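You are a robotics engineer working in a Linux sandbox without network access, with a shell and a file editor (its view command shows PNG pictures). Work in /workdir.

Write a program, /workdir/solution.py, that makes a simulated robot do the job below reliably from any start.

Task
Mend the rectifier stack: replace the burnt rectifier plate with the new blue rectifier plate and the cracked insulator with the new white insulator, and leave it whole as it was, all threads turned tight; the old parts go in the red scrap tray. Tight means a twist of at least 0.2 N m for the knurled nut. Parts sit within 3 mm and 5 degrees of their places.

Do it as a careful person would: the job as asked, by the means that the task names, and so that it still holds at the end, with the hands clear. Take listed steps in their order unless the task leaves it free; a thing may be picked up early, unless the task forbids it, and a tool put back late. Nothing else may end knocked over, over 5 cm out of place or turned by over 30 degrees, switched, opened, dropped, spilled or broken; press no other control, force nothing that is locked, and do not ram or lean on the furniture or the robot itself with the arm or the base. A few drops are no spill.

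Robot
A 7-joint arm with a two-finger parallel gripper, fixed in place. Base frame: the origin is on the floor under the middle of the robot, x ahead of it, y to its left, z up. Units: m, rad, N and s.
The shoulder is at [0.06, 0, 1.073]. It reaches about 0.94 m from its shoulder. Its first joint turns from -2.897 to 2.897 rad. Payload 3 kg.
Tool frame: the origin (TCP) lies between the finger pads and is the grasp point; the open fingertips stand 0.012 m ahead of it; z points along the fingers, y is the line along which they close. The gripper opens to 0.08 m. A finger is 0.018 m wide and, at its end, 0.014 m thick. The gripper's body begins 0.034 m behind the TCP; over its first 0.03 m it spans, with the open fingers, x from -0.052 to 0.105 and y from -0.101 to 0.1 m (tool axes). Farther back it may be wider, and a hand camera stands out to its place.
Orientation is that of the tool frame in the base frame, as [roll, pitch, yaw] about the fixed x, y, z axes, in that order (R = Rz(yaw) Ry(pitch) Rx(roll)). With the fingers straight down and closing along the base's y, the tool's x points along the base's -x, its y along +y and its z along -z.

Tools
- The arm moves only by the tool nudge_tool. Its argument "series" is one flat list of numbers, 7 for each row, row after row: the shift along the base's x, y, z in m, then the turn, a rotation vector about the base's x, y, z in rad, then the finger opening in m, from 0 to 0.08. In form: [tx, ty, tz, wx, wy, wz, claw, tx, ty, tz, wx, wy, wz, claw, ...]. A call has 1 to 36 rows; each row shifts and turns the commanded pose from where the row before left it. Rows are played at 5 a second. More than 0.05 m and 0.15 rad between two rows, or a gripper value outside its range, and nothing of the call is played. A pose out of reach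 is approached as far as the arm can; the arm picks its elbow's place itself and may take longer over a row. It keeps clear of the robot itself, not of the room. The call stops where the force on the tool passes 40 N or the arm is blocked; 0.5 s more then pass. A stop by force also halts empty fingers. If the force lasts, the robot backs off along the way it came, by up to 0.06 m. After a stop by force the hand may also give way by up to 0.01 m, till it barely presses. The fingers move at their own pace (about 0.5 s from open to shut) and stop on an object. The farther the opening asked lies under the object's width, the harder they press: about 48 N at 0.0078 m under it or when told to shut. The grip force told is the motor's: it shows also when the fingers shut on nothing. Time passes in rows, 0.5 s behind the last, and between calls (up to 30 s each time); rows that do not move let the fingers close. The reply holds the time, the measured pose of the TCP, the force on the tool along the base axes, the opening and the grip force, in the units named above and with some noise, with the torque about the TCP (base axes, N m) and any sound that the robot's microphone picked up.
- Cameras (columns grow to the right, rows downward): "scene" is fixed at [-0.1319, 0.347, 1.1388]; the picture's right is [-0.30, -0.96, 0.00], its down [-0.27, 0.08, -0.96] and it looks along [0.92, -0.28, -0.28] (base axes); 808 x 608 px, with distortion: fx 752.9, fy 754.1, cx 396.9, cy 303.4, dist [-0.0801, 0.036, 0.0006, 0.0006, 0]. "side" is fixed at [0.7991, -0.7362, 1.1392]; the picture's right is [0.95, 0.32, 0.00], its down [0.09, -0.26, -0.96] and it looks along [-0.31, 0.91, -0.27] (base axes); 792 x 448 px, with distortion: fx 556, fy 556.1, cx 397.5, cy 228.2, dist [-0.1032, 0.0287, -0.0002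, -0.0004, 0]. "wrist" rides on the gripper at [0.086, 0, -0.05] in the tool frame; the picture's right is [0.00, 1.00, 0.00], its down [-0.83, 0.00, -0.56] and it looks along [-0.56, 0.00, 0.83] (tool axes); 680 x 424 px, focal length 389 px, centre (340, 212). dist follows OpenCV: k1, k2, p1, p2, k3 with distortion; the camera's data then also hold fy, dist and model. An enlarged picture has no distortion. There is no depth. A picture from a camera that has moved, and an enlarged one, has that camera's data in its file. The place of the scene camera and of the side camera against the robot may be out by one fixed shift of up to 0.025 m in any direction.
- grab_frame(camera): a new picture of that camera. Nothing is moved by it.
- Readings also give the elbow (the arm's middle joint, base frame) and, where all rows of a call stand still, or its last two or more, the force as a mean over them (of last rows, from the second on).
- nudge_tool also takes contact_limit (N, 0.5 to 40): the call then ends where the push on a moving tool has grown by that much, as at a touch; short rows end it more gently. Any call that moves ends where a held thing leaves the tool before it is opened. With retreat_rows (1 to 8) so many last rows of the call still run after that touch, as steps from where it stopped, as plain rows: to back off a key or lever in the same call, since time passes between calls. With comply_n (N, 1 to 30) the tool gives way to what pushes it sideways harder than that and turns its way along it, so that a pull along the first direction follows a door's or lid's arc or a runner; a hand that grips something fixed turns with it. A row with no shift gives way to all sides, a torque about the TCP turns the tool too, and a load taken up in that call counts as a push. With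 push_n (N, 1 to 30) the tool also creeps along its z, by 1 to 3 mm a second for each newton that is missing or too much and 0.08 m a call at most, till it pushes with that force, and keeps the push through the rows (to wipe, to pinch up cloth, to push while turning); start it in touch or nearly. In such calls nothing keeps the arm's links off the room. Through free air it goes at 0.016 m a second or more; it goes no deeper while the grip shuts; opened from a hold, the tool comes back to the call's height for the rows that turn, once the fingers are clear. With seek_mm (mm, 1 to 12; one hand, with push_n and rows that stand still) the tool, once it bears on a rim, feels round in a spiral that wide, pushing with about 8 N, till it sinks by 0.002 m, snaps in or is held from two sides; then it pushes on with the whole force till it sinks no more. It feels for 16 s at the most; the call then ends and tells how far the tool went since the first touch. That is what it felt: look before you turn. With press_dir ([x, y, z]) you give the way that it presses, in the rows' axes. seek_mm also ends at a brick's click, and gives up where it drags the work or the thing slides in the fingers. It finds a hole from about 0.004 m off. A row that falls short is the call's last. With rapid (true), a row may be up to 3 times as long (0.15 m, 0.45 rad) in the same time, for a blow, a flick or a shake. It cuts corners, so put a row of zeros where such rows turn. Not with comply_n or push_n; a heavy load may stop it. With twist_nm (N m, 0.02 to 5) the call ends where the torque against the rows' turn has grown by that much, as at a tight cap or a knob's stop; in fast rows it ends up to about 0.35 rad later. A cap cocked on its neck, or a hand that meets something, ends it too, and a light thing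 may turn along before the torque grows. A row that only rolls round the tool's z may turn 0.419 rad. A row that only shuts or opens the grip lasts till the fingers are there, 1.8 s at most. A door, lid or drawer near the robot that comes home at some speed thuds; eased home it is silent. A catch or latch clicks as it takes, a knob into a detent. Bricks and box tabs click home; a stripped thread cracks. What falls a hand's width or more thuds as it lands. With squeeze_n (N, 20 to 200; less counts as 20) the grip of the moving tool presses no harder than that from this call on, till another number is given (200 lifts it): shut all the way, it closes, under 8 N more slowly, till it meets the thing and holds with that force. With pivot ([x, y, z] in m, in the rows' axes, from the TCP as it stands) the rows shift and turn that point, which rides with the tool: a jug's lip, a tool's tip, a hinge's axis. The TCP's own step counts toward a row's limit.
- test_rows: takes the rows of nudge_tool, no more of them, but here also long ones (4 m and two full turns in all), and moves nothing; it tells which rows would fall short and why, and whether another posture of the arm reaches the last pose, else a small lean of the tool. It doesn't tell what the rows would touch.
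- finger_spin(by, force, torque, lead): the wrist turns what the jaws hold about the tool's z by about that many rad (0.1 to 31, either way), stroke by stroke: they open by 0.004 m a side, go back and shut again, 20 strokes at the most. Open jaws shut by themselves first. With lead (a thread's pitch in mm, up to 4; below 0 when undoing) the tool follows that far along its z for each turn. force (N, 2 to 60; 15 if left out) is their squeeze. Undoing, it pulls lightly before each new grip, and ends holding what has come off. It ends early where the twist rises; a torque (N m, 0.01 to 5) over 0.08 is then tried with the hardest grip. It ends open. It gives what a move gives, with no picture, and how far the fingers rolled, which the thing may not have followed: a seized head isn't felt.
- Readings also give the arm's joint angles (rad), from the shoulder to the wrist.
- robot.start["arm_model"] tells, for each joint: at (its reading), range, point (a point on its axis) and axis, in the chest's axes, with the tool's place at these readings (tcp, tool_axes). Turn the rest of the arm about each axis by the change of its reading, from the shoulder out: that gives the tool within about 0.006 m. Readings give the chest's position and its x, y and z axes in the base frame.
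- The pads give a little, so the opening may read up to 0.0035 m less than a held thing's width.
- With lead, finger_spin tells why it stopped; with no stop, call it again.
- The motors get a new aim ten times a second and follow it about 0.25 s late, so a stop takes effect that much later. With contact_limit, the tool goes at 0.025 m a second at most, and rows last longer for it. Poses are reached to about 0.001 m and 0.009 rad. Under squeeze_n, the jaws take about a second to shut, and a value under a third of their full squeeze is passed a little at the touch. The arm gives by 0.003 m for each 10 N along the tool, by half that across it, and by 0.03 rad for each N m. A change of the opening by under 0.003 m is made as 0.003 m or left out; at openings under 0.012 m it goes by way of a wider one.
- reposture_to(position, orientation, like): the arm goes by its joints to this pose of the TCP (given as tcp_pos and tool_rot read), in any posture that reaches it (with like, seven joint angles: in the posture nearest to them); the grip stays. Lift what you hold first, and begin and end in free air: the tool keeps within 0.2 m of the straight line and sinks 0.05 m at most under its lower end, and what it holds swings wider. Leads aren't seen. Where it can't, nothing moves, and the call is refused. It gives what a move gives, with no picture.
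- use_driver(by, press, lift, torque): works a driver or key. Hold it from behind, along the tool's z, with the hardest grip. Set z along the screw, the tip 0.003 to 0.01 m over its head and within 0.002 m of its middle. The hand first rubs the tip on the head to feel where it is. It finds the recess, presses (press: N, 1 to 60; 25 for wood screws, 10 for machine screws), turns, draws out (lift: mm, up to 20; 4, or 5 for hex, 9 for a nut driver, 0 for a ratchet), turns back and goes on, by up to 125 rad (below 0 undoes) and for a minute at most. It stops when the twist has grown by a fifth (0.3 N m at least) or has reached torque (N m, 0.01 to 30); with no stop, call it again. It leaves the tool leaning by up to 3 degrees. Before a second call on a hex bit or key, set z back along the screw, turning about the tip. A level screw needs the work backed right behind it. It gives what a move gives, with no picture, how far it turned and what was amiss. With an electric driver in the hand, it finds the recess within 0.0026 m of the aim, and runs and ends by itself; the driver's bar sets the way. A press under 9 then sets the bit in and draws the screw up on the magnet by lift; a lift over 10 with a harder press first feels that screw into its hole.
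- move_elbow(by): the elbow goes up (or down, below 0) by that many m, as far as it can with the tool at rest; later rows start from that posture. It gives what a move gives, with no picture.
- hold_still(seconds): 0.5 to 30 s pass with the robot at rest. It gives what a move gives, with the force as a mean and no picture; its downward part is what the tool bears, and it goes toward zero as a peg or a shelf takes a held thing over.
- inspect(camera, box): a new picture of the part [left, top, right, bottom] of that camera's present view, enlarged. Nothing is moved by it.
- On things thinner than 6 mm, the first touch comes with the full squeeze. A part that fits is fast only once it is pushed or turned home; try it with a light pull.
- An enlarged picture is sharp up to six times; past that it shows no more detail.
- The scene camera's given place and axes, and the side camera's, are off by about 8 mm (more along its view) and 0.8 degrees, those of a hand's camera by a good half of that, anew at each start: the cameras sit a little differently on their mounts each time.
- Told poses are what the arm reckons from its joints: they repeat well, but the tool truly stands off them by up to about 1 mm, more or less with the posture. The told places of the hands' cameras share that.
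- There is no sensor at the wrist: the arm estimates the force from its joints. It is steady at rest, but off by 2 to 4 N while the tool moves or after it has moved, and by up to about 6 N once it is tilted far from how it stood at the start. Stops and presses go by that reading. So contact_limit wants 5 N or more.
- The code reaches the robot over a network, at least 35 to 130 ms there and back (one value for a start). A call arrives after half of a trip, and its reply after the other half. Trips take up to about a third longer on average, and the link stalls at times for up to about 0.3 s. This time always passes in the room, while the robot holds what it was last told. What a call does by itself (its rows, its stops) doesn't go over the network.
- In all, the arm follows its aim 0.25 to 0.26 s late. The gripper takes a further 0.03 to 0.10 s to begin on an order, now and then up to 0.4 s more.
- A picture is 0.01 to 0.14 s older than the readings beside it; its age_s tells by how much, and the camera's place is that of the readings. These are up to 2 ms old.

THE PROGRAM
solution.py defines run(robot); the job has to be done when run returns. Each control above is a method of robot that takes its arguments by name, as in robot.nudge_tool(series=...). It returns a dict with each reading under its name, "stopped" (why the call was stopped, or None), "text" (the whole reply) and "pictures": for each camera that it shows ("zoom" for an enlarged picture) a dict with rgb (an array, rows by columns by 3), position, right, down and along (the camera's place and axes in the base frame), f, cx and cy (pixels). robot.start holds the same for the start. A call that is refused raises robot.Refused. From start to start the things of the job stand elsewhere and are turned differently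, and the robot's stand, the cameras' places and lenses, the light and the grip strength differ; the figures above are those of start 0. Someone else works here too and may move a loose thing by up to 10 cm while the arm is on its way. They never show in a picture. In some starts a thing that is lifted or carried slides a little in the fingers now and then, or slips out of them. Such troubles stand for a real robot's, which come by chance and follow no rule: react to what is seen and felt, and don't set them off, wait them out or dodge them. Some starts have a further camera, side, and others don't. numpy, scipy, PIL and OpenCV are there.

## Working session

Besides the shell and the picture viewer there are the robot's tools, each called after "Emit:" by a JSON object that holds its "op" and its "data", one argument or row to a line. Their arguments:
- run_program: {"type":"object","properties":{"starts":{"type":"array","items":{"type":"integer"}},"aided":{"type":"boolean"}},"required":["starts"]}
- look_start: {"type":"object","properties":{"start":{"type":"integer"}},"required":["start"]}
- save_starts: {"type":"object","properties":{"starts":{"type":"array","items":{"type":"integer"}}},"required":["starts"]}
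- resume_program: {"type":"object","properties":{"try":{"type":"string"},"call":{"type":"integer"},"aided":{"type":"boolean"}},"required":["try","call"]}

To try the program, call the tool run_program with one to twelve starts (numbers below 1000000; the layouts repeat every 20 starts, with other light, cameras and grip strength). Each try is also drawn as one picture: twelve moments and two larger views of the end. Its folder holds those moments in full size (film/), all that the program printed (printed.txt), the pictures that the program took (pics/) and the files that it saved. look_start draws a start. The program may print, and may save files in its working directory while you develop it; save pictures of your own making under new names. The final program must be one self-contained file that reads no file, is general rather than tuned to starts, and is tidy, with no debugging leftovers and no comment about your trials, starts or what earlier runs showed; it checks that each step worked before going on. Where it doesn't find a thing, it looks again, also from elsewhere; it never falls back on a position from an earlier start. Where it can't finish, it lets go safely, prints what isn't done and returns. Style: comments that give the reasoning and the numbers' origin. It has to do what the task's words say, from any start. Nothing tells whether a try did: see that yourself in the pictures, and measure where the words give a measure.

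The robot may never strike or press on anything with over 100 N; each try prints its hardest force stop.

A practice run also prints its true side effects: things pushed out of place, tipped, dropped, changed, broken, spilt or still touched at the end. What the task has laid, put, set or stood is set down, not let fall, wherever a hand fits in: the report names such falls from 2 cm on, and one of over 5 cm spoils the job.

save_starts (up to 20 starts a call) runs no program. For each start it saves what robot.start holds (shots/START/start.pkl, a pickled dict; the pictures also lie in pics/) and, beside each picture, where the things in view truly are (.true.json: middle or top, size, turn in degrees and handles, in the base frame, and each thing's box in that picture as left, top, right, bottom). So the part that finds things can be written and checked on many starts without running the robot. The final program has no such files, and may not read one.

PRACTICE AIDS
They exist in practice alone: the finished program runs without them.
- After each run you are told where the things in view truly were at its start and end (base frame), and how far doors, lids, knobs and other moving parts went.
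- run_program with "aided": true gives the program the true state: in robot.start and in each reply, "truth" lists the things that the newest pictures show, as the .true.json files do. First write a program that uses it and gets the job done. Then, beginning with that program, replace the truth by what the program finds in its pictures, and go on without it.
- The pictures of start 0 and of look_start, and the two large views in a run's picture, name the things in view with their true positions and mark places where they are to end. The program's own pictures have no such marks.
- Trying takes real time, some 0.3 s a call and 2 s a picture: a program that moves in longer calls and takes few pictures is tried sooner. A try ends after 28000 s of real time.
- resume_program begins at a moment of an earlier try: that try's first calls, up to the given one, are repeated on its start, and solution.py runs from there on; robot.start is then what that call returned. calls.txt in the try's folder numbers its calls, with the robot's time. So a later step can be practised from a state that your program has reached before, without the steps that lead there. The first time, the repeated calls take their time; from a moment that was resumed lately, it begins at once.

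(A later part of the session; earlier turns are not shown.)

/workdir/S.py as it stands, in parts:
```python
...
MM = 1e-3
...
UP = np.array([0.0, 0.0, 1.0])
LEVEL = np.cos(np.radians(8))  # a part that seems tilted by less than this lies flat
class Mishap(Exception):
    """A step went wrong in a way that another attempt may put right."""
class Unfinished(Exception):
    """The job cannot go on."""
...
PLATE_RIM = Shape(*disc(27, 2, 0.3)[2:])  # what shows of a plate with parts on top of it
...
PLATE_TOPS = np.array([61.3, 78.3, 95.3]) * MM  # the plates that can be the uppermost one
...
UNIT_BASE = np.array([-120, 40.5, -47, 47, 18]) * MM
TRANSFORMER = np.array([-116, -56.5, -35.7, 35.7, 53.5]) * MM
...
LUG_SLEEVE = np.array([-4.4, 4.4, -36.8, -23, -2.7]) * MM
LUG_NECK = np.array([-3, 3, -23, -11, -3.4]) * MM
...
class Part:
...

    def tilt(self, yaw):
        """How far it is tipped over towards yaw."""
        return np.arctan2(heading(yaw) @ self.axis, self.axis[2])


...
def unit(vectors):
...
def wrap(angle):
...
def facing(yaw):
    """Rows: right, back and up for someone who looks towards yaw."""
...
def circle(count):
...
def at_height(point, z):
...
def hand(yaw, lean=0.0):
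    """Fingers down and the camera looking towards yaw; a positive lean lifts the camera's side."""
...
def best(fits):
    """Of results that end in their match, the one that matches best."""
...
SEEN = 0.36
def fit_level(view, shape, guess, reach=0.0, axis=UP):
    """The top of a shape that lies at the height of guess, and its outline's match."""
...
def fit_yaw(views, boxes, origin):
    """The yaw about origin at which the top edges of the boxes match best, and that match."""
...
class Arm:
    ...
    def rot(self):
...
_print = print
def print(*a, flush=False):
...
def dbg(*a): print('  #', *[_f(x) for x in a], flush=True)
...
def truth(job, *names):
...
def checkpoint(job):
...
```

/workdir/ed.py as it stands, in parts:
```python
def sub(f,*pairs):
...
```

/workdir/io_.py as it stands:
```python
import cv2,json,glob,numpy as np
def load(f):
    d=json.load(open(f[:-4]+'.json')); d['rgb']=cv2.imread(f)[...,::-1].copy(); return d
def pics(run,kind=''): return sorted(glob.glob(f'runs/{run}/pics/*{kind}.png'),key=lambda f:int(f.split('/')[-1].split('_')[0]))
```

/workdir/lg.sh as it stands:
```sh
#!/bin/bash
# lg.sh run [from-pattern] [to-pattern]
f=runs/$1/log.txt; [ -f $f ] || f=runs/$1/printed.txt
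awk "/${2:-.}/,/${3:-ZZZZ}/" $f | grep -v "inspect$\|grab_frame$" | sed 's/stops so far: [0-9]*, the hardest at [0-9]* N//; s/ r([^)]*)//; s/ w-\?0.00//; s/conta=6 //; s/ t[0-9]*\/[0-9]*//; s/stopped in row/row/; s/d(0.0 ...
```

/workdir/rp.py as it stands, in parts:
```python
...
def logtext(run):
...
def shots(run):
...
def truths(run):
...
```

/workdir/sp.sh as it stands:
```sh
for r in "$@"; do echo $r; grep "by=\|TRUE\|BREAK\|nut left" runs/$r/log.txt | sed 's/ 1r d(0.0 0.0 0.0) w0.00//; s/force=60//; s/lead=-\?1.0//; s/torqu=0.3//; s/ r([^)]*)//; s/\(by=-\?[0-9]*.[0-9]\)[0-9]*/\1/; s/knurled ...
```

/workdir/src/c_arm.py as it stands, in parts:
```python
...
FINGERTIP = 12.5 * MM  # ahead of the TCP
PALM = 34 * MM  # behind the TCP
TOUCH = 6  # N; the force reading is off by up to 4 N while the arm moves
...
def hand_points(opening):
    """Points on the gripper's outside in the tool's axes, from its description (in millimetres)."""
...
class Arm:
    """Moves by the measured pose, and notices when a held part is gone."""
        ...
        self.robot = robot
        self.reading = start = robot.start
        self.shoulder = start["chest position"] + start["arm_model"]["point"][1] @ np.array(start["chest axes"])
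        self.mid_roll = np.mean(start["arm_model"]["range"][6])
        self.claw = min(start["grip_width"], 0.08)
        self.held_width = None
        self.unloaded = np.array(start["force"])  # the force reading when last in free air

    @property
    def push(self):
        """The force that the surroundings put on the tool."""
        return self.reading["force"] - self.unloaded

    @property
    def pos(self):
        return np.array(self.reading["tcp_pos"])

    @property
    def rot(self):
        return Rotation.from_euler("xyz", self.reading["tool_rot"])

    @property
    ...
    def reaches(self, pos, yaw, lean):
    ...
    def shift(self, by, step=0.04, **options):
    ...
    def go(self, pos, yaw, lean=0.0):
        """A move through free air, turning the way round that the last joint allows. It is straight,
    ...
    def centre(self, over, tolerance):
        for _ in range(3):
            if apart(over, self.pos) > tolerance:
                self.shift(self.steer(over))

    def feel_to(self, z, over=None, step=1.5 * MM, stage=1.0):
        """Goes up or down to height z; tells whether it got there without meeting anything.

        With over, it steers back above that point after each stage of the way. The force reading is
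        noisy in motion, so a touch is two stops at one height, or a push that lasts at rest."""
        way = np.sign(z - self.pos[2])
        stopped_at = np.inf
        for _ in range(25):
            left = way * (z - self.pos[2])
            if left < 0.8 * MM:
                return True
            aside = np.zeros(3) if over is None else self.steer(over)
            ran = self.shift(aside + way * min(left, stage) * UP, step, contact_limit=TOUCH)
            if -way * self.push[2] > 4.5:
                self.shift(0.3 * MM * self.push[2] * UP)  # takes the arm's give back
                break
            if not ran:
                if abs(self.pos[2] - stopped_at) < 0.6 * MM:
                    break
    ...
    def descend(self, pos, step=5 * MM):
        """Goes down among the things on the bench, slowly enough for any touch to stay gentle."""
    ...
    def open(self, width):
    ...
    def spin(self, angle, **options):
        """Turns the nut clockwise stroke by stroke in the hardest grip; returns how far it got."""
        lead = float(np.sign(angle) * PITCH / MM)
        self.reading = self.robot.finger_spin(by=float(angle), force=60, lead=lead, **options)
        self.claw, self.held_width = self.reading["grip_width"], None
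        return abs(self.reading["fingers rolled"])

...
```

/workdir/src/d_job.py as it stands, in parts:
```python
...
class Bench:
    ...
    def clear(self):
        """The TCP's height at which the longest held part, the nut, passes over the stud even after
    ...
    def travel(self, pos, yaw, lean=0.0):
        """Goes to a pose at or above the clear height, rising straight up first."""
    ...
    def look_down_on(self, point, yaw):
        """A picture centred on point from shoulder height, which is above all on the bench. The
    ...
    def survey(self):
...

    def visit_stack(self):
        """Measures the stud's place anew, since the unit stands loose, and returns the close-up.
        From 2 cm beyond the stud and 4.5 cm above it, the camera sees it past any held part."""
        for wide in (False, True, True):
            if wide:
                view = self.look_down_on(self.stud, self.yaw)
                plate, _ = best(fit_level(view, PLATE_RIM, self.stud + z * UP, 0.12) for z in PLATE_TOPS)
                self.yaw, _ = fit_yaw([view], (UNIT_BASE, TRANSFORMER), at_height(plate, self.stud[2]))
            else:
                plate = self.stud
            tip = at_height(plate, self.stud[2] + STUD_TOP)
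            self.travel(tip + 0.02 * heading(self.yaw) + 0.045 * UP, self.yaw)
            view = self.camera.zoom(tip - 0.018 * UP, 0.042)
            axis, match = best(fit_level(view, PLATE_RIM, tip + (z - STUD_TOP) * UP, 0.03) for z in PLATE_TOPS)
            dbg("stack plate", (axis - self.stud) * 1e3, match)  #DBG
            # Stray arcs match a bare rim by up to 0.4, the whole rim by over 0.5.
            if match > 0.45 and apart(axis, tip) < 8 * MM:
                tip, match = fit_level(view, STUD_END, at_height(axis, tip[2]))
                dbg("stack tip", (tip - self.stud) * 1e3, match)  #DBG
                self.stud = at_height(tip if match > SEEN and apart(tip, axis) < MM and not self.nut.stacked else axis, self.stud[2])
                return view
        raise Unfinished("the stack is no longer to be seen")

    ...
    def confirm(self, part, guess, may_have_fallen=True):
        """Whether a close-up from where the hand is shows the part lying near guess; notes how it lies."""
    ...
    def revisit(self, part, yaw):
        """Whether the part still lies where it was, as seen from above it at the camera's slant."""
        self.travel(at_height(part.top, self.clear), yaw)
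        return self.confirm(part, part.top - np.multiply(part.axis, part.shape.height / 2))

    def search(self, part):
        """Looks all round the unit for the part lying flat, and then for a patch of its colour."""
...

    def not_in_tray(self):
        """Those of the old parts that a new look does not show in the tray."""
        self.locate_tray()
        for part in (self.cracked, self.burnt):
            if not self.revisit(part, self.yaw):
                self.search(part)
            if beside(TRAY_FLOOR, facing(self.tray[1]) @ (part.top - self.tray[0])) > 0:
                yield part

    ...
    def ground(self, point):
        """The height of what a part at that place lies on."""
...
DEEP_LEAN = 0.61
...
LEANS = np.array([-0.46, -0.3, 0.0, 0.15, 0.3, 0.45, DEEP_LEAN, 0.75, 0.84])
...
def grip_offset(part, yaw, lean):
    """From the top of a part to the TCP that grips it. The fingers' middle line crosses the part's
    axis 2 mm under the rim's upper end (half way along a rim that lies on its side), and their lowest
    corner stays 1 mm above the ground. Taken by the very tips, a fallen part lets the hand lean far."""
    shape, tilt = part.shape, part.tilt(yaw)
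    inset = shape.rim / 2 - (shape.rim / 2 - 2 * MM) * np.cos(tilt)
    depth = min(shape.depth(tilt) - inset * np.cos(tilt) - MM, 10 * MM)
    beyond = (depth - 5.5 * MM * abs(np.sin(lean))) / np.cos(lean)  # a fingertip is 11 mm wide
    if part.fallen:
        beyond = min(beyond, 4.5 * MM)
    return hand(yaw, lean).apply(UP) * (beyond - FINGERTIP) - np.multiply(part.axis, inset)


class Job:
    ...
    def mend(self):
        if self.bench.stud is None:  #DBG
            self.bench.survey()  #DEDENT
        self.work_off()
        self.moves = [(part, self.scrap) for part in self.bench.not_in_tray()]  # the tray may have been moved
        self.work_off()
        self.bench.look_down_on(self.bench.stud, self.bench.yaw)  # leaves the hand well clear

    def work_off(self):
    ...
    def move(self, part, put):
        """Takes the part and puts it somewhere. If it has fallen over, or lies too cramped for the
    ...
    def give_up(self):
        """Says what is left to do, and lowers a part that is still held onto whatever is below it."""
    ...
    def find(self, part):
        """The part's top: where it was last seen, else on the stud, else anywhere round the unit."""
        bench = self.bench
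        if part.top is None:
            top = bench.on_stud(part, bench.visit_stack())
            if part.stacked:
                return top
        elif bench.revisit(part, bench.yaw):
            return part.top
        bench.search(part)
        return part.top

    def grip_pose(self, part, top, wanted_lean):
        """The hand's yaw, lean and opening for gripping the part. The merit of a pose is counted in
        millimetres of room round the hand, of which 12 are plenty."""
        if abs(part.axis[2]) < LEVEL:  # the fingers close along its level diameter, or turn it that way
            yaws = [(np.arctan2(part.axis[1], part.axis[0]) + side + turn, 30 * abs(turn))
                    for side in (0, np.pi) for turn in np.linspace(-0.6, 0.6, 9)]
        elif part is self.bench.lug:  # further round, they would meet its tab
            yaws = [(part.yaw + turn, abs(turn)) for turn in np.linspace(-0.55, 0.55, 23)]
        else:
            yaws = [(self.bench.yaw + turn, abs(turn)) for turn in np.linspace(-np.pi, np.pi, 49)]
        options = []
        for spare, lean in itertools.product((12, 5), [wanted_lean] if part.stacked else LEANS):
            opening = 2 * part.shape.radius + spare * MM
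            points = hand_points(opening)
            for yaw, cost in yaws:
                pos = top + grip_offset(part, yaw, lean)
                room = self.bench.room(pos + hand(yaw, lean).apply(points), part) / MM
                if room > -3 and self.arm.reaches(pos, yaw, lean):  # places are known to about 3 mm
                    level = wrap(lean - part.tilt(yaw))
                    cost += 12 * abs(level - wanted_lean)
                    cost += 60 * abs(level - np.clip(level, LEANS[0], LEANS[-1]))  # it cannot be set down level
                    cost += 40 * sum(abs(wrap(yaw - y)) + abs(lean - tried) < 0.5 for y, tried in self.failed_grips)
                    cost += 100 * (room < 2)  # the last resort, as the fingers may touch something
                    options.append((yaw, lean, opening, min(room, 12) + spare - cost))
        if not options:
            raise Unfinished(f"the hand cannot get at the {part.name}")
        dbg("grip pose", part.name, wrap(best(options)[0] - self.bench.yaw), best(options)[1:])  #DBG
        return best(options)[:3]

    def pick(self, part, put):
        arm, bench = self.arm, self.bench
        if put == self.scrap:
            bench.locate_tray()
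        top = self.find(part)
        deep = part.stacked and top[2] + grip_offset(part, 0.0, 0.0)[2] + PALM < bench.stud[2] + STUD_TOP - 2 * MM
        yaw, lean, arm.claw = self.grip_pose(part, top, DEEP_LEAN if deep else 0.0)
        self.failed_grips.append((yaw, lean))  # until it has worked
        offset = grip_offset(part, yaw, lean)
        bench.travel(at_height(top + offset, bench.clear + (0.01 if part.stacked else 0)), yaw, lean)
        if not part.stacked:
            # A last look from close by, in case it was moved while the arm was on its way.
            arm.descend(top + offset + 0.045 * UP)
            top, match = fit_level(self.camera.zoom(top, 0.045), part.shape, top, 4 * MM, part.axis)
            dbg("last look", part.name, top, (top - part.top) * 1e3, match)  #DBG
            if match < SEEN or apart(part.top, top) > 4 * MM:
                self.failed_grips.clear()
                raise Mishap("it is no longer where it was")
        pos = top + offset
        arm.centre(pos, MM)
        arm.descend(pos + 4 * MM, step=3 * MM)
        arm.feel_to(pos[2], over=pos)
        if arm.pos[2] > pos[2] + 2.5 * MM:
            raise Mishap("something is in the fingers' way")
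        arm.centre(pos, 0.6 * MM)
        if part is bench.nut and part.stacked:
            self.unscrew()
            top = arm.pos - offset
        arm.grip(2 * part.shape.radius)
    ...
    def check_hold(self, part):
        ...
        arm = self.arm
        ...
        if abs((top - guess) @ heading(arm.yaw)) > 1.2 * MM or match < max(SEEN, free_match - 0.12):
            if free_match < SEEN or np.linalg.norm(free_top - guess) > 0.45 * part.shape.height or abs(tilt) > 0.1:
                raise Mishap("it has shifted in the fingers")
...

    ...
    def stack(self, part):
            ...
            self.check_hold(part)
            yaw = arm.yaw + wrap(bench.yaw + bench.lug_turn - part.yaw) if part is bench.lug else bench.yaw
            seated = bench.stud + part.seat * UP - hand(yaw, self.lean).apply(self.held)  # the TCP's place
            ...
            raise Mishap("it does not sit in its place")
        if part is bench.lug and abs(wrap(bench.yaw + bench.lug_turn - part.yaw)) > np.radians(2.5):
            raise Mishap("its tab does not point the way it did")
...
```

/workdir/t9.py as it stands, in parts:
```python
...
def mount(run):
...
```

View /workdir/v/a.png

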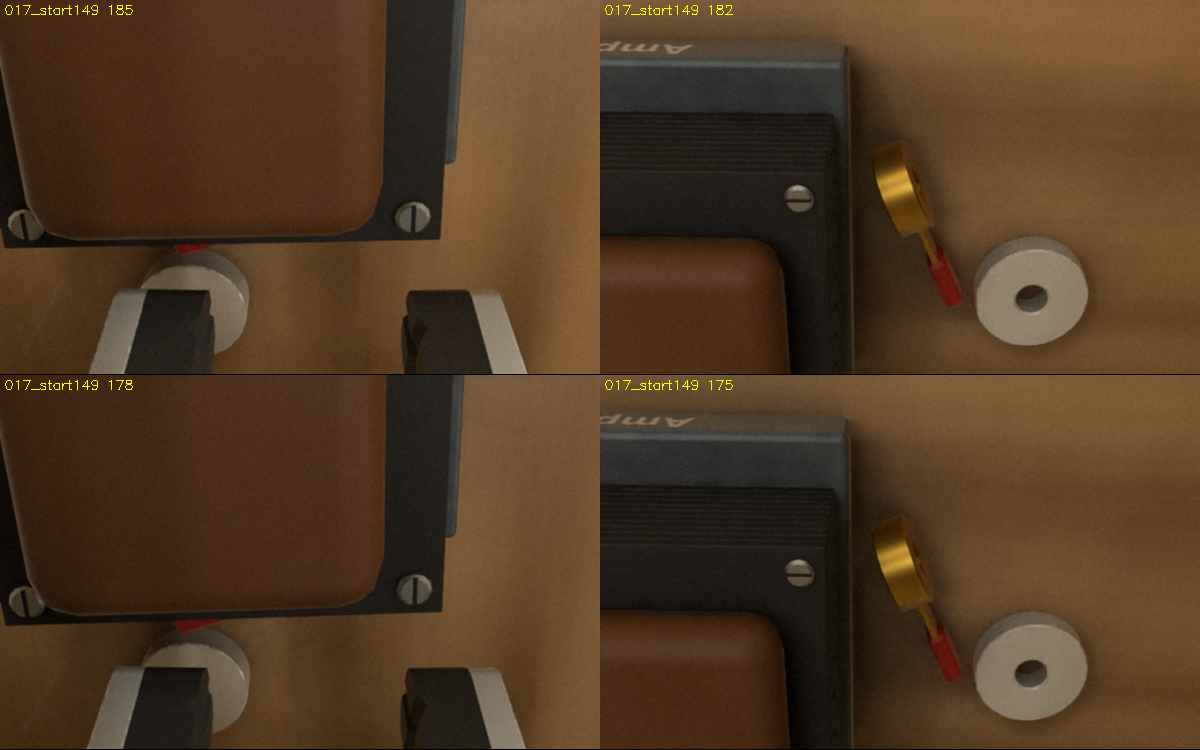

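```bash
cd /workdir && for r in 140 157 148; do echo == $r; W=230 ./lg.sh 017_start$r "nut left" "on stud" | sed 's/\[red terminal lug/[lug/; s/knurled //; s/fingers rolled/rolled/'; done
```

```text
== 140
  # nut left 6.50
>353 1r by=12.6 -> (710.2 122.6 872.6) F(0 1 1.3) T-0.10 g38.0/0 rolled: 12.566 | strokes: 6
  # TRUE [[lug [0.7010 0.1120 0.8390] -131.00 180] [nut [0.7100 0.1220 0.8630] 101.00 0]]
>355 1r by=12.6 -> (709.7 122.0 871.5) F(2 3 1.5) T-0.01 g38.0/0 rolled: 12.566 | strokes: 6
  # TRUE [[lug [0.7010 0.1120 0.8400] -131.00 180] [nut [0.7100 0.1220 0.8610] 102.00 0]]
>357 1r by=12.6 -> (710.3 122.2 870.2) F(1 2 2.5) T-0.08 g37.8/0 rolled: 12.566 | strokes: 6
  # TRUE [[lug [0.7010 0.1120 0.8400] -131.00 180] [nut [0.7100 0.1220 0.8590] 103.00 0]]
>359 1r by=2.1 -> (710.4 122.2 870.1) F(0 1 2.6) T-0.10 g38.0/0 rolled: 0.297 | strokes: 2 | stopped: the twist at the wrist rose to the torque asked for
  # TRUE [[lug [0.7010 0.1120 0.8400] -131.00 180] [nut [0.7100 0.1220 0.8590] 90.00 0]]
>361 1r by=2.1 -> (710.5 122.3 870.1) F(-0 2 1.7) T-0.11 g36.0/0 rolled: 0.035 | strokes: 2 | stopped: the twist at the wrist rose to the torque asked for
  # TRUE [[lug [0.7010 0.1120 0.8400] -131.00 180] [nut [0.7100 0.1220 0.8590] 86.00 0]]
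>363 1r -> (710.5 122.3 870.1) F(-0 2 1.7) T-0.11 g41.0/0 
>364 6r d(0.0 0.0 26.9) -> (709.8 122.4 896.5) F(0 3 -0.1) T0.08 g41.0/0 
>365 5r d(15.0 15.8 13.0) w0.54 -> (725.5 138.7 910.5) F(0 1 1.1) T0.10 g41.0/0 
  # stack plate [-0.35 -1.63 95.30] 0.5283
  # stack tip [-0.43 -1.22 124.30] 0.5263
  # on stud nut [-0.3023 0.2575 0.5000] 0.6465 [0.1381 -0.8179]
== 157
  # nut left 6.30
>345 1r by=12.6 -> (675.2 159.2 871.0) F(0 -1 -1.0) T0.11 g37.8/0 rolled: 12.566 | strokes: 6
  # TRUE [[lug [0.6650 0.1500 0.8390] -137.00 0] [nut [0.6750 0.1590 0.8630] -52.00 0]]
>347 1r by=12.6 -> (675.1 159.1 868.9) F(-1 -1 0.4) T-0.03 g37.8/0 rolled: 12.566 | strokes: 6
  # TRUE [[lug [0.6650 0.1500 0.8400] -137.00 0] [nut [0.6750 0.1590 0.8610] -54.00 0]]
>349 1r by=12.6 -> (675.4 159.2 866.6) F(1 -1 -0.4) T0.01 g37.3/0 rolled: 12.566 | strokes: 6
  # TRUE [[lug [0.6650 0.1500 0.8400] -137.00 0] [nut [0.6750 0.1590 0.8590] -61.00 0]]
>351 1r by=2.1 -> (675.5 159.3 866.7) F(-0 -1 -1.6) T-0.03 g37.2/0 rolled: 0.035 | strokes: 2 | stopped: the twist at the wrist rose to the torque asked for
  # TRUE [[lug [0.6650 0.1500 0.8400] -137.00 0] [nut [0.6750 0.1590 0.8590] -67.00 0]]
>353 1r by=2.1 -> (675.1 159.0 866.7) F(-0 -0 -1.4) T-0.07 g36.2/0 rolled: 0.035 | strokes: 2 | stopped: the twist at the wrist rose to the torque asked for
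  # TRUE [[lug [0.6650 0.1500 0.8400] -137.00 0] [nut [0.6750 0.1590 0.8590] -70.00 0]]
>355 1r -> (675.1 159.0 866.7) F(-0 -0 -1.5) T-0.07 g41.2/0 
>356 7r d(0.0 0.0 30.2) -> (675.0 159.0 896.9) F(-1 0 -1.2) T-0.05 g41.2/0 
>357 1r d(14.1 14.0 12.5) w0.11 -> (689.5 172.2 910.1) F(1 -2 -1.2) T0.00 g41.2/0 
  # stack plate [0.03 0.18 95.30] 0.5622
  # stack tip [-0.00 0.01 124.30] 0.5414
  # on stud nut [0.1042 -0.0264 -0.2500] 0.6505 [0.1557 -0.8626]
== 148
  # nut left 5.26
>320 1r by=12.6 -> (710.3 121.9 871.7) F(-1 1 0.0) T-0.06 g38.1/0 rolled: 12.566 | strokes: 6
  # TRUE [[lug [0.7010 0.1130 0.8390] -135.00 0] [nut [0.7100 0.1220 0.8630] -48.00 0]]
>322 1r by=12.6 -> (710.5 121.9 870.6) F(-1 0 0.0) T-0.02 g38.1/0 rolled: 12.566 | strokes: 6
  # TRUE [[lug [0.7010 0.1130 0.8400] -135.00 0] [nut [0.7100 0.1220 0.8610] -51.00 0]]
>324 1r by=12.6 -> (710.3 121.5 869.0) F(-1 0 -1.0) T-0.08 g37.8/0 rolled: 12.566 | strokes: 6
  # TRUE [[lug [0.7010 0.1120 0.8400] -135.00 0] [nut [0.7100 0.1220 0.8590] -55.00 0]]
>326 1r by=2.1 -> (710.3 121.4 869.0) F(-1 1 0.2) T-0.05 g37.2/0 rolled: 0.017 | strokes: 2 | stopped: the twist at the wrist rose to the torque asked for
  # TRUE [[lug [0.7010 0.1120 0.8400] -135.00 0] [nut [0.7100 0.1220 0.8590] -68.00 0]]
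>328 1r by=2.1 -> (710.2 121.3 869.0) F(-1 0 0.1) T0.02 g36.0/0 rolled: 0.017 | strokes: 2 | stopped: the twist at the wrist rose to the torque asked for
  # TRUE [[lug [0.7010 0.1120 0.8400] -135.00 0] [nut [0.7100 0.1220 0.8590] -73.00 0]]
>330 1r -> (710.2 121.3 869.0) F(-1 0 0.1) T0.03 g41.2/0 
>331 6r d(0.0 0.0 27.8) -> (709.7 121.5 896.5) F(-2 0 -1.1) T-0.06 g41.2/0 
>332 2r d(14.7 15.8 12.8) w0.17 -> (724.8 137.1 909.3) F(-1 0 -1.5) T-0.07 g41.2/0 
  # stack plate [0.73 -0.42 95.30] 0.5859
  # stack tip [0.64 -0.49 124.30] 0.5288
  # on stud nut [-0.0204 0.0242 0.0000] 0.6706 [0.1464 -0.8363]
```

```bash
cd /workdir && for f in runs/01[47]_*/log.txt; do grep -H -B2 "slipped out" $f | grep ">" | sed 's/runs.//; s/.log.txt//; s/ r([^)]*)//; s/ w-\?0.00//; s/conta=6 //' | cut -c1-170; done; echo; grep "lug yaw\|unit yaw\|on stud red\|in hand red" runs/017_start140/log.txt; python - <<'E'
import json
for r,nm in (('140','red term'),('158','red term'),('157','spacer')):
    last=None
    for l in open(f'runs/017_start{r}/truth.jsonl'):
        n,T=json.loads(l); T=T['things'] if isinstance(T,dict) else T
        for t in T:
            if nm in t['name'] and (nm!='spacer' or not .785<t['centre'][2]<.81):
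                c=(t.get('centre'),t.get('tilt'),t.get('yaw'))
                if last is None or max(abs(a-b) for a,b in zip(c[0],last[0]))>.003 or c[2]!=last[2]: print(r,n,c); last=c
E
echo; grep "in hand\|Trying" runs/017_start142/log.txt
```

```text
014_start103->38 grab_frame
014_start103->39 t232/903 28r d(30.8 -328.8 177.2) w-3.34 -> (464.2 213.2 976.3) F(-1 1 1.3) T-0.09 g9.7/0 heard: thud | stopped in row 13: the held thing left the tool
014_start109->504 t764/1575 1r d(0.0 0.0 0.0) squee=40 -> (644.3 39.7 754.7) F(1 0 0.0) T-0.03 g23.9/41 
014_start109->505 t766/1576 4r d(0.0 0.0 141.5) -> (644.3 39.2 896.8) F(0 2 1.4) T-0.14 g9.5/0 heard: thud | stopped in row 4: the held thing left the tool
017_start140->254 t615/924 1r d(0.0 0.0 0.0) squee=40 -> (511.1 122.9 754.2) F(-1 3 2.0) T0.08 g20.2/37 
017_start140->255 t616/924 4r d(0.0 0.0 142.8) -> (510.4 123.3 890.8) F(-0 0 -0.6) T-0.05 g8.3/0 stopped in row 4: the held thing left the tool
017_start149->86 t323/671 5r d(-189.8 -0.0 -1.4) -> (556.3 158.7 895.6) F(2 -0 -1.5) T-0.02 g9.5/0 heard: thud | stopped in row 5: the held thing left the tool
017_start157->126 t383/694 1r d(0.1 0.0 0.4) -> (565.0 -21.0 897.4) F(0 -1 -0.7) T0.09 g20.8/40 
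017_start157->127 t386/696 24r d(0.1 -0.0 -118.5) -> (565.3 -21.0 842.1) F(-1 -1 0.2) T0.16 g9.5/0 heard: thud | stopped in row 12: the held thing left the tool
017_start158->260 t584/897 1r d(0.0 0.0 0.0) squee=40 -> (588.0 278.3 753.2) F(1 -0 1.2) T-0.04 g20.3/35 
017_start158->261 t585/897 4r d(0.0 0.0 143.1) -> (587.6 278.4 845.7) F(1 1 -0.1) T0.05 g9.0/0 stopped in row 3: the held thing left the tool

  # unit yaw 45.50 0.4274
  # lug yaw 45.75 0.5726
  # on stud red terminal lug [-0.0183 -0.0371 0.5000] 0.5378 [0.1549 -0.8021]
  # lug yaw 45.25 0.6600
  # lug yaw 46.00 0.6144
  # lug yaw 46.00 0.6508
  # on stud red terminal lug [-1.77 -1.99 -2.00] 0.5980 [-0.8229 0.4688]
  # lug yaw 18.00 0.6525
  # lug yaw 18.25 0.6189
  # in hand red terminal lug [0.2230 0.8975 0.0000] 0.4130 [0.2353 0.2821 0.0507] tilt -5.07 0.5664
  # lug yaw in hand 0.8379 0.5399
  # on stud red terminal lug [-0.3501 0.2146 0.7500] 0.5552 [0.1468 -0.7840]
  # lug yaw 45.75 0.6445
140 1 ([0.701, 0.114, 0.84], 0, -135.0)
140 84 ([0.499, 0.114, 0.887], 1, -135.0)
140 93 ([0.501, 0.113, 0.744], 0, -134.0)
140 259 ([0.52, 0.093, 0.744], 180, -162.0)
140 277 ([0.715, 0.128, 0.899], 175, -134.0)
140 292 ([0.701, 0.114, 0.839], 180, -135.0)
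140 354 ([0.701, 0.112, 0.839], 180, -131.0)
158 1 ([0.736, 0.291, 0.84], 0, -135.0)
158 86 ([0.577, 0.27, 0.887], 0, -135.0)
158 95 ([0.577, 0.27, 0.744], 0, -135.0)
158 265 ([0.579, 0.269, 0.744], 0, -136.0)
158 280 ([0.752, 0.304, 0.899], 1, -136.0)
158 301 ([0.737, 0.291, 0.839], 0, -135.0)
158 361 ([0.736, 0.289, 0.84], 0, -136.0)
157 1 ([0.675, 0.159, 0.823], 0, -45.0)
157 125 ([0.565, -0.021, 0.887], 1, -45.0)
157 131 ([0.575, -0.031, 0.744], 0, -34.0)
157 147 ([0.505, 0.319, 0.887], 1, 18.0)
157 156 ([0.507, 0.317, 0.744], 0, 17.0)
157 218 ([0.691, 0.173, 0.901], 0, 17.0)
157 232 ([0.676, 0.159, 0.823], 0, 17.0)

  # in hand new blue plate [0.16 -3.43 0.00] 0.3199 [0.27 1.35 -3.01] tilt -0.2956 0.7191
  # in hand copper spacer [0.13 -1.42 0.00] 0.4976 [-0.05 2.77 -2.58] tilt -0.8142 0.6558
Trying the copper spacer again: it has shifted in the fingers.
  # in hand copper spacer [-0.3898 -0.8301 0.0000] 0.4558 [-0.33 2.33 -2.18] tilt 0.7019 0.6747
  # in hand upper blue plate [0.49 -2.08 0.00] 0.3842 [0.49 1.24 -2.31] tilt 0.2214 0.7063
Trying the red terminal lug again: something is in the hand's way.
  # in hand red terminal lug [-0.16 -1.75 0.00] 0.4619 [-0.13 3.35 -3.51] tilt -0.1915 0.5967
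Trying the red terminal lug again: it has shifted in the fingers.
  # in hand red terminal lug [-0.39 -1.54 0.00] 0.4653 [-0.34 3.63 -3.58] tilt -0.2105 0.5900
Trying the red terminal lug again: it has shifted in the fingers.
  # in hand red terminal lug [-0.5655 -1.0625 0.0000] 0.5096 [-0.65 2.25 -2.19] tilt 0.4564 0.6121
  # lug yaw in hand 0.5875 0.4633
  # in hand white insulator [-0.42 -1.59 0.00] 0.3382 [-0.26 2.59 -2.89] tilt -0.7344 0.5621
Trying the white insulator again: it has shifted in the fingers.
  # in hand white insulator [0.2866 -0.9148 0.0000] 0.4123 [0.03 1.57 -1.62] tilt -0.0141 0.5673
  # in hand knurled nut [-0.90 -3.30 0.00] 0.3275 [-0.72 1.71 -2.78] tilt -0.5267 0.6177
```

```bash
cd /workdir && cat > t25.py <<'E'
# in-hand truth against the estimate
from rp import *
import sys
for run in sys.argv[1:]:
    T=truths(run); print(run, re.findall(r'mount \[([^\]]*)\]',logtext(run))[-1], 'seeks',logtext(run).count('seek_='))
    for s in shots(run):
        if 'in hand' in s.notes:
            l=[l for l in s.notes.split('\n') if '# in hand' in l][0]
            t=min(T[s.call],key=lambda t:np.linalg.norm(np.array(t.get('centre',[9,9,9]))-s.pos+[0,0,.01]))
            x,y,_=s.rot.apply([0,1,0]); yaw=np.arctan2(-x,y)
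            print('  ',l[12:],'TRUE',facing(yaw)@(np.array(t['centre'])-s.pos)*1e3,t['tilt'])
E
python build.py dev out=S.py >/dev/null; python t25.py 017_start142 017_start148 017_start140 017_start153; grep -c "seek_=" runs/017_*/log.txt; grep -B8 "hand's way" runs/017_start142/log.txt | cut -c1-200
```

```text
017_start142 -0.09 -3.03 3.46 -5.64 0.99 -2.62 seeks 3
   new blue plate [0.16 -3.43 0.00] 0.3199 [0.27 1.35 -3.01] tilt -0.2956 0.7191 TRUE [-0.14  0.42 -9.7 ] 0
   copper spacer [0.13 -1.42 0.00] 0.4976 [-0.05 2.77 -2.58] tilt -0.8142 0.6558 TRUE [-0.84  1.42 -8.6 ] 1
   copper spacer [-0.3898 -0.8301 0.0000] 0.4558 [-0.33 2.33 -2.18] tilt 0.7019 0.6747 TRUE [-1.41  1.28 -9.1 ] 1
   upper blue plate [0.49 -2.08 0.00] 0.3842 [0.49 1.24 -2.31] tilt 0.2214 0.7063 TRUE [-0.28 -0.14 -8.3 ] 0
   red terminal lug [-0.16 -1.75 0.00] 0.4619 [-0.13 3.35 -3.51] tilt -0.1915 0.5967 TRUE [  6.26 -10.27 -10.1 ] 0
   red terminal lug [-0.39 -1.54 0.00] 0.4653 [-0.34 3.63 -3.58] tilt -0.2105 0.5900 TRUE [ -0.78 -13.43 -10.1 ] 1
   red terminal lug [-0.5655 -1.0625 0.0000] 0.5096 [-0.65 2.25 -2.19] tilt 0.4564 0.6121 TRUE [ -0.37 -12.58  -8.6 ] 0
   white insulator [-0.42 -1.59 0.00] 0.3382 [-0.26 2.59 -2.89] tilt -0.7344 0.5621 TRUE [-1.12  1.14 -9.6 ] 1
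   white insulator [0.2866 -0.9148 0.0000] 0.4123 [0.03 1.57 -1.62] tilt -0.0141 0.5673 TRUE [-0.7   1.14 -8.4 ] 0
   knurled nut [-0.90 -3.30 0.00] 0.3275 [-0.72 1.71 -2.78] tilt -0.5267 0.6177 TRUE [-0.57  1.13 -7.4 ] 0
017_start148 1.47 2.40 6.47 -1.66 3.42 0.33 seeks 0
   new blue plate [-0.6472 -0.5399 0.0000] 0.7265 [-0.6601 0.0067 -0.3944] tilt -0.1854 0.7593 TRUE [-0.43 -0.7  -9.  ] 1
   copper spacer [0.12 -1.99 0.00] 0.5664 [0.16 0.57 -1.85] tilt 0.0852 0.7439 TRUE [ 0.42 -1.27 -9.7 ] 1
   upper blue plate [0.00 -1.28 0.00] 0.5930 [-0.0131 0.3152 -1.1602] tilt -0.2036 0.7893 TRUE [ 0.07 -0.78 -9.8 ] 0
   red terminal lug [-0.4728 -0.1857 0.0000] 0.6815 [-0.4167 1.1086 -0.8699] tilt -0.5921 0.6886 TRUE [  0.32 -14.    -8.3 ] 0
   white insulator [-0.8393 0.1166 0.0000] 0.5793 [-0.83 1.33 -0.92] tilt -0.1581 0.6331 TRUE [-0.64 -0.21 -9.9 ] 0
   knurled nut [-0.96 -1.88 0.00] 0.6294 [-0.9621 -0.5599 -0.9515] tilt -0.2599 0.6984 TRUE [-0.28 -1.56 -8.7 ] 0
017_start140 -2.40 4.57 0.94 6.94 0.48 -5.30 seeks 0
   new blue plate [-1.34 0.52 0.00] 0.7316 [-1.34 0.32 0.21] tilt -0.2933 0.7798 TRUE [-0.29 -0.28 -9.7 ] 0
   copper spacer [-1.0331 0.1833 0.0000] 0.6739 [-1.0222 -0.5767 0.5626] tilt 0.1433 0.6867 TRUE [-0.52 -2.33 -9.6 ] 0
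   upper blue plate [-0.3765 0.4884 0.0000] 0.7452 [-0.3235 -0.0194 0.4547] tilt -0.0157 0.7845 TRUE [ 0.78 -0.64 -9.4 ] 0
   red terminal lug [0.2230 0.8975 0.0000] 0.4130 [0.2353 0.2821 0.0507] tilt -5.07 0.5664 TRUE [  0.68 -13.79 -10.3 ] 175
   white insulator [-0.7394 0.7092 0.0000] 0.5447 [-0.7128 -0.6824 1.0873] tilt 0.3296 0.6374 TRUE [-0.36 -0.78 -9.3 ] 0
   knurled nut [-0.8146 0.8492 0.0000] 0.6044 [-0.7782 -0.2956 0.8848] tilt 0.0000 0.6677 TRUE [ 0.42 -0.99 -8.7 ] 1
017_start153 1.31 0.84 -2.23 -3.58 -2.75 -2.19 seeks 0
   new blue plate [0.5236 -0.3846 0.0000] 0.7199 [0.5373 0.2132 -0.4485] tilt -0.1677 0.7532 TRUE [  1.    0.  -10.4] 0
   copper spacer [-0.4131 0.2040 0.0000] 0.6520 [-0.4018 0.5941 -0.2964] tilt 0.0318 0.6571 TRUE [ -0.2   0.2 -10.6] 0
   upper blue plate [-0.0412 0.7380 0.0000] 0.6753 [-0.0263 0.4060 0.3045] tilt -0.4239 0.7596 TRUE [ -0.2   0.1 -10. ] 1
   red terminal lug [-0.7214 -0.5532 0.0000] 0.5893 [-0.7236 -0.4424 -0.0812] tilt -0.0149 0.5896 TRUE [  0.6 -14.1 -10.4] 0
   white insulator [-0.95 -1.51 0.00] 0.6194 [-0.8801 -0.8182 -0.4915] tilt -0.3164 0.6492 TRUE [ 0.1 -1.4 -9.7] 0
   knurled nut [-0.9558 -0.8823 0.0000] 0.6470 [-0.9459 -0.5778 -0.2086] tilt 0.0878 0.6516 TRUE [ 0.2 -1.  -8.5] 1
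runs/017_start131/log.txt:0
runs/017_start140/log.txt:0
runs/017_start142/log.txt:3
runs/017_start145/log.txt:0
runs/017_start148/log.txt:0
runs/017_start149/log.txt:0
runs/017_start150/log.txt:0
runs/017_start152/log.txt:1
runs/017_start153/log.txt:0
runs/017_start156/log.txt:0
runs/017_start157/log.txt:1
runs/017_start158/log.txt:0
  # grip pose red terminal lug -0.0087 [0.0000 0.0340 24.00]
>279 t613/886 1r d(0.9 0.6 -0.1) w-0.01 -> (606.3 -41.4 896.5) r(0.001 -0.003 -2.361) F(-0 -0 -1.3) T0.05 g33.6/0 
>280 t618/888 20r d(-0.0 -0.7 -98.1) w0.00 conta=6 -> (607.0 -41.5 798.8) r(0.001 -0.002 -2.361) F(0 -2 1.7) T0.07 g33.6/0 
>281 inspect
  # last look red terminal lug [0.6055 -0.0428 0.7479] [-0.7352 -0.3680 0.0000] 0.6113
>282 t619/888 1r d(-1.0 -0.9 0.0) w0.00 -> (605.9 -42.7 798.9) r(0.001 -0.002 -2.361) F(1 -1 1.4) T0.12 g33.6/0 
>283 t622/890 14r d(2.6 2.7 -41.5) w0.00 conta=6 -> (608.4 -39.5 756.1) r(-0.002 -0.003 -2.361) F(2 0 4.5) T0.08 g33.6/0 
>284 t623/890 1r d(0.0 0.0 1.7) w0.00 -> (608.4 -39.9 758.4) r(0.001 -0.002 -2.361) F(2 1 2.3) T0.01 g33.6/0 
Trying the red terminal lug again: something is in the hand's way.
```

```bash
cd /workdir && cp -r src src_017 && python - <<'E'
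from ed import sub
sub('a_head.py','''    def tilt(self, yaw):
''','''    @property
    def middle(self):
        return self.top - np.multiply(self.axis, self.shape.height / 2)

    def tilt(self, yaw):
''')
sub('d_job.py',
'arm.descend(pos + 4 * MM, step=3 * MM)','arm.descend(pos + 4 * MM * UP, step=3 * MM)',
'return self.confirm(part, part.top - np.multiply(part.axis, part.shape.height / 2))','return self.confirm(part, part.middle)',
'np.linalg.norm(free_top - guess) > 0.45 * part.shape.height','np.linalg.norm(free_top - guess) > 8 * MM',
'''    def visit_stack(self):
        """Measures the stud's place anew, since the unit stands loose, and returns the close-up.
        From 2 cm beyond the stud and 4.5 cm above it, the camera sees it past any held part."""
        for wide in (False, True, True):
''','''    def visit_stack(self, from_afar=False):
        """Measures the stud's place anew, since the unit stands loose, and returns the close-up.
        From 2 cm beyond the stud and 4.5 cm above it, the camera sees it past any held part. A look
        from afar finds a unit that was moved, and gives its yaw too."""
        for wide in (from_afar, True, True):
''',
'''    def not_in_tray(self):
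''','''    def lug_error(self):
        """The turn that the lug lacks to point the way it did."""
        return wrap(self.yaw + self.lug_turn - self.lug.yaw)

    def lug_has_turned(self):
        """Whether a new look shows it off by more than the task's 5 degrees less 1.5 for the measuring."""
        view = self.visit_stack(from_afar=True)
        self.lug.yaw, match = fit_yaw([view], (LUG_SLEEVE, LUG_NECK), self.stud + self.lug.seat * UP)
        dbg("final lug yaw", np.degrees(self.lug.yaw), np.degrees(self.yaw), np.degrees(self.lug_error()), match)  #DBG
        return match > SEEN and abs(self.lug_error()) > np.radians(3.5)

    def not_in_tray(self):
''',
'''        self.work_off()
        self.moves = [(part, self.scrap)…    def move(self, part, put):''','''        for _ in range(3):
            while self.moves:
                checkpoint(self)  #DBG
                self.move(*self.moves[0])
                self.moves.pop(0)
            self.moves = self.corrections()
            if not self.moves:
                self.bench.look_down_on(self.bench.stud, self.bench.yaw)  # leaves the hand well clear
                return
        raise Unfinished("things do not stay as they were put")

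    def corrections(self):
        """The moves that a last inspection calls for: the tray may have been moved from under a part,
        and the nut may have taken the lug round with it."""
        bench = self.bench
        moves = [(part, self.scrap) for part in bench.not_in_tray()]
        if bench.lug_has_turned():
            moves += [(bench.nut, self.park), (bench.white, self.park)]
            moves += [(part, self.stack) for part in (bench.lug, bench.white, bench.nut)]
        return moves

''',
'''            yaw = arm.yaw + wrap(bench.yaw + bench.lug_turn - part.yaw) if''','''            yaw = arm.yaw + bench.lug_error() if''',
'abs(wrap(bench.yaw + bench.lug_turn - part.yaw)) > np.radians(2.5)','abs(bench.lug_error()) > np.radians(2.5)',
'''        bench.search(part)
        return part.top
''','''        bench.search(part)
        self.failed_grips.clear()
        return part.top
''',
'''        """The hand's yaw, lean and opening for gripping the part. The merit of a pose is counted in
        millimetres of room round the hand, of which 12 are plenty."""
        if abs(part.axis[2]) < LEVEL:  # the fingers close along its level diameter, or turn it that way
            yaws = [(np.arctan2(part.axis[1], part.axis[0]) + side + turn, 30 * abs(turn))
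                    for side in (0, np.pi) for turn in np.linspace(-0.6, 0.6, 9)]
        elif part is self.bench.lug:  # further round, they would meet its tab
            yaws = [(part.yaw + turn, abs(turn)) for turn in np.linspace(-0.55, 0.55, 23)]
''','''        """The hand's yaw, lean and opening for gripping the part, or None. The merit of a pose is
        counted in millimetres of room round the hand, of which 12 are plenty."""
        if part is self.bench.lug:  # further round, or unless it lies flat, the fingers would meet its tab
            yaws = [] if part.fallen else [(part.yaw + turn, abs(turn)) for turn in np.linspace(-0.55, 0.55, 23)]
        elif abs(part.axis[2]) < LEVEL:  # they close along its level diameter, or turn it that way
            yaws = [(np.arctan2(part.axis[1], part.axis[0]) + side + turn, 30 * abs(turn))
                    for side in (0, np.pi) for turn in np.linspace(-0.6, 0.6, 9)]
''',
'''                if room > -3 and self.arm.reaches(pos, yaw, lean):  # places are known to about 3 mm
''','''                if room > 1 and self.arm.reaches(pos, yaw, lean):
''',
'''                    cost += 100 * (room < 2)  # the last resort, as the fingers may touch something
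''','',
'''        if not options:
            raise Unfinished(f"the hand cannot get at the {part.name}")
        dbg("grip pose", part.name, wrap(best(options)[0] - self.bench.yaw), best(options)[1:])  #DBG
        return best(options)[:3]
''','''        dbg("grip pose", part.name, options and (wrap(best(options)[0] - self.bench.yaw), best(options)[1:]))  #DBG
        return best(options)[:3] if options else None

    def drag_pose(self, part):
        """The TCP's place, the hand's yaw and lean and the way to go for dragging the part 3 cm. The
        best way gives it the most room and runs along its axis, where that is tilted."""
        bench, shape = self.bench, part.shape
        flat = at_height(part.middle, bench.ground(part.middle) + shape.height)
        rim = flat + shape.radius * circle(24) - shape.height / 2 * UP
        shares, points = np.linspace(0, 1, 4)[:, None, None], hand_points(0)

        def merit(way):
            return np.minimum(bench.room(rim + shares * way, part), 0.02).mean() + 0.3 * abs(way @ part.axis)

        for way in sorted(0.03 * circle(16), key=merit, reverse=True)[:8]:
            touch = flat + unit(way) * shape.radius / 2 * abs(part.axis[2])
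            options = []
            for yaw, lean in itertools.product(bench.yaw + np.radians(range(-180, 180, 15)), LEANS):
                pos = touch + TIP_WIDTH / 2 * abs(np.sin(lean)) * UP - FINGERTIP * hand(yaw, lean).apply(UP)
                if self.arm.reaches(np.array([pos, pos + way]), yaw, lean).all():
                    room = bench.room(pos + shares * way + hand(yaw, lean).apply(points), part).min()
                    if room > -3 * MM:  # places are known to about that, and a touch does no harm
                        options.append((pos, yaw, lean, way, min(room, 10 * MM) - 6 * MM * abs(lean)))
            if options:
                dbg("drag pose", part.name, facing(bench.yaw) @ way, wrap(best(options)[1] - bench.yaw), best(options)[2::2])  #DBG
                return best(options)[:4]
        raise Unfinished(f"the hand cannot get at the {part.name}")

    def drag(self, part):
        """Draws a part that cannot be gripped towards the open, under the tips of the shut fingers.
        One that stands on edge or leans on something comes to lie flat by that."""
        arm = self.arm
        pos, yaw, lean, way = self.drag_pose(part)
        arm.claw = 0.0
        self.bench.travel(at_height(pos, self.bench.clear), yaw, lean)
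        if arm.feel_to(pos[2] + 2 * part.shape.radius, over=pos, step=5 * MM):
            arm.feel_to(pos[2] - 3 * MM, over=pos)
        arm.shift(-1.5 * MM * UP)  # the arm's give makes some 5 N of that
        arm.shift(way, 3 * MM, contact_limit=15)
        arm.shift(0.02 * UP)
        self.failed_grips.clear()
''',
'''        yaw, lean, arm.claw = self.grip_pose(part, top, DEEP_LEAN if deep else 0.0)
''','''        pose = self.grip_pose(part, top, DEEP_LEAN if deep else 0.0)
        if not part.stacked and (pose is None or len(self.failed_grips) > 1):
            self.drag(part)
            raise Mishap("it had to be drawn into the open first")
        if pose is None:
            raise Unfinished(f"the hand cannot get at the {part.name}")
        yaw, lean, arm.claw = pose
''',
'''                self.failed_grips.clear()
                raise Mishap("it is no longer where it was")''','''                raise Mishap("it does not show where it was")''',
'''    beyond = (depth - 5.5 * MM * abs(np.sin(lean))) / np.cos(lean)  # a fingertip is 11 mm wide''','''    beyond = (depth - TIP_WIDTH / 2 * abs(np.sin(lean))) / np.cos(lean)''')
sub('c_arm.py','''PALM = 34''','''TIP_WIDTH = 11 * MM  # the fingers narrow to this at their ends
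PALM = 34''')
E
cat > x6.py <<'E'
# practice only: parts are let go at a random point of a carry, again and again
_slip = {'left': None}
_play0 = Arm.play
def _play(self, steps, **options):
    if self.held_width and _slip['left'] is not None:
        way = np.cumsum([np.linalg.norm(s[:3]) for s in steps])
        if way[-1] > _slip['left']:
            k = int(np.argmax(way > _slip['left'])); _slip['left'] = None
            if k > 30: _play0(self, steps[:k - 5], **options); steps = steps[k - 5:]; k = 5
            series = [float(x) for i, s in enumerate(steps[:k + 3]) for x in (*s, self.claw if i < k else self.held_width + 0.008)]
            self.reading = self.robot.nudge_tool(series=series, **options); self.claw = self.held_width + 0.008; self.held_width = None
            dbg('DROP')
            raise Mishap('dropped')
        _slip['left'] -= way[-1]
    return _play0(self, steps, **options)
Arm.play = _play
def _mend(self):
    b, arm = self.bench, self.arm
    if b.stud is None: b.survey()
    rng = np.random.default_rng(int(abs(self.camera.mount[0]) * 1e7))
    park, state = self.park, {}
    def detour(part):
        if _slip['left'] is not None and state.pop('go', None):
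            b.visit_stack(); arm.go(at_height(b.stud, b.clear), b.yaw)
        return park(part)
    self.park = detour
    tally = []
    for part, put, n in ((b.nut, self.park, 4), (b.cracked, self.scrap, 0), (b.lug, self.park, 6), (b.plate, self.park, 0), (b.spacer, self.park, 4), (b.white, None, 1), (b.plate, None, 2)):
        try:
            if put: self.move(part, put)
            for i in range(n):
                _slip['left'] = rng.uniform(0.05, 0.5); state['go'] = 1
                print('=== call', arm.robot.n, 'cycle', part.name, round(_slip['left'], 2), flush=True)
                self.move(part, self.park)
                tally.append(part.name.split()[-1] + ('' if _slip['left'] is None else '0')); _slip['left'] = None
        except Unfinished as e:
            print('FAILED', arm.robot.n, e); tally.append(part.name.upper()); _slip['left'] = None; self.failed_grips.clear()
            if arm.held_width: return self.give_up()
    _print(' '.join(tally))
Job.mend = _mend
_print1 = print
def print(*a, flush=False): _print1(*a, flush=flush or str(a[0]).startswith(('Trying', 'The stack')))
E
python build.py dev out=S.py; cat > t26.py <<'E'
# single wide view: unit yaw
from rp import *
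import sys,glob
for run in sys.argv[1:]:
    T=truths(run); s=shots(run)[-1]; v=s.view
    plate,m=best(fit_level(v,PLATE_RIM,s.stud+z*UP,0.12) for z in PLATE_TOPS)
    yaw,m2=fit_yaw([v],(UNIT_BASE,TRANSFORMER),at_height(plate,s.stud[2]))
    c=[x for x in shots(run) if 'on stud knurled' in x.notes][-1]
    p,_=fit_level(c.view,PLATE_RIM,at_height(plate,s.stud[2]+PLATE_TOPS[2]),0.01)
    ly,m3=fit_yaw([c.view],(LUG_SLEEVE,LUG_NECK),at_height(p,s.stud[2]+.1033))
    print(run,plate*1e3,round(m,2),np.degrees(yaw),round(m2,2),'lug',np.degrees(ly),round(m3,2),re.findall(r'(?:unit|lug) yaw (\S+)',logtext(run))[:2],[(t['name'][:5],t['yaw']) for t in T[s.call] if 'lug' in t['name'] or 'unit' in t['name']])
E
python t26.py 017_start1{40,42,48,31,53,58,52,56,45,50,57}
```

```text
1569 lines
017_start140 [768.9   17.67 801.5 ] 0.75 -143.25 0.2 lug -180.0 0.0 ['45.50', '45.75'] [('black', -136.0), ('red t', -131.0), ('grey ', -46.0)]
017_start142 [730.9   51.92 801.2 ] 0.7 -142.25 0.17 lug -180.0 0.0 ['45.25', '45.75'] [('black', -135.0), ('red t', -135.0), ('grey ', -45.0)]
017_start148 [770.61  18.79 801.3 ] 0.74 -143.75000000000003 0.21 lug -180.0 0.0 ['45.25', '45.25'] [('black', -136.0), ('red t', -135.0), ('grey ', -46.0)]
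017_start131 [660.62  52.09 800.6 ] 0.68 -144.25 0.16 lug -180.0 0.0 ['45.00', '45.50'] [('black', -135.0), ('red t', -135.0), ('grey ', -45.0)]
017_start153 [584.27 593.33 818.7 ] 0.59 -91.5 0.26 lug -180.0 0.0 ['90.00', '90.00'] [('black', -91.0), ('red t', -90.0), ('grey ', -1.0)]
017_start158 [816.7  185.17 800.8 ] 0.68 -145.0 0.21 lug -180.0 0.0 ['45.00', '45.50'] [('black', -136.0), ('red t', -136.0), ('grey ', -46.0)]
017_start152 [735.85 117.04 800.9 ] 0.71 -142.0 0.26 lug -180.0 0.0 ['45.00', '45.50'] [('black', -136.0), ('red t', -134.0), ('grey ', -46.0)]
017_start156 [706.88 147.95 800.9 ] 0.7 -144.5 0.24 lug -180.0 0.0 ['45.00', '45.25'] [('black', -135.0), ('red t', -135.0), ('grey ', -45.0)]
017_start145 [ 539.43 -377.49  801.7 ] 0.51 -178.0 0.28 lug 86.25 0.15 ['0.0000', '0.7500'] [('black', -180.0), ('red t', -180.0), ('grey ', -90.0)]
017_start150 [780.83  80.28 802.3 ] 0.69 -146.5 0.23 lug -180.0 0.0 ['45.00', '45.00'] [('black', -135.0), ('red t', -135.0), ('grey ', -45.0)]
017_start157 [732.88  50.82 801.4 ] 0.71 -62.24999999999999 0.19 lug -180.0 0.0 ['45.25', '45.50'] [('black', -135.0), ('red t', -137.0), ('grey ', -45.0)]
```

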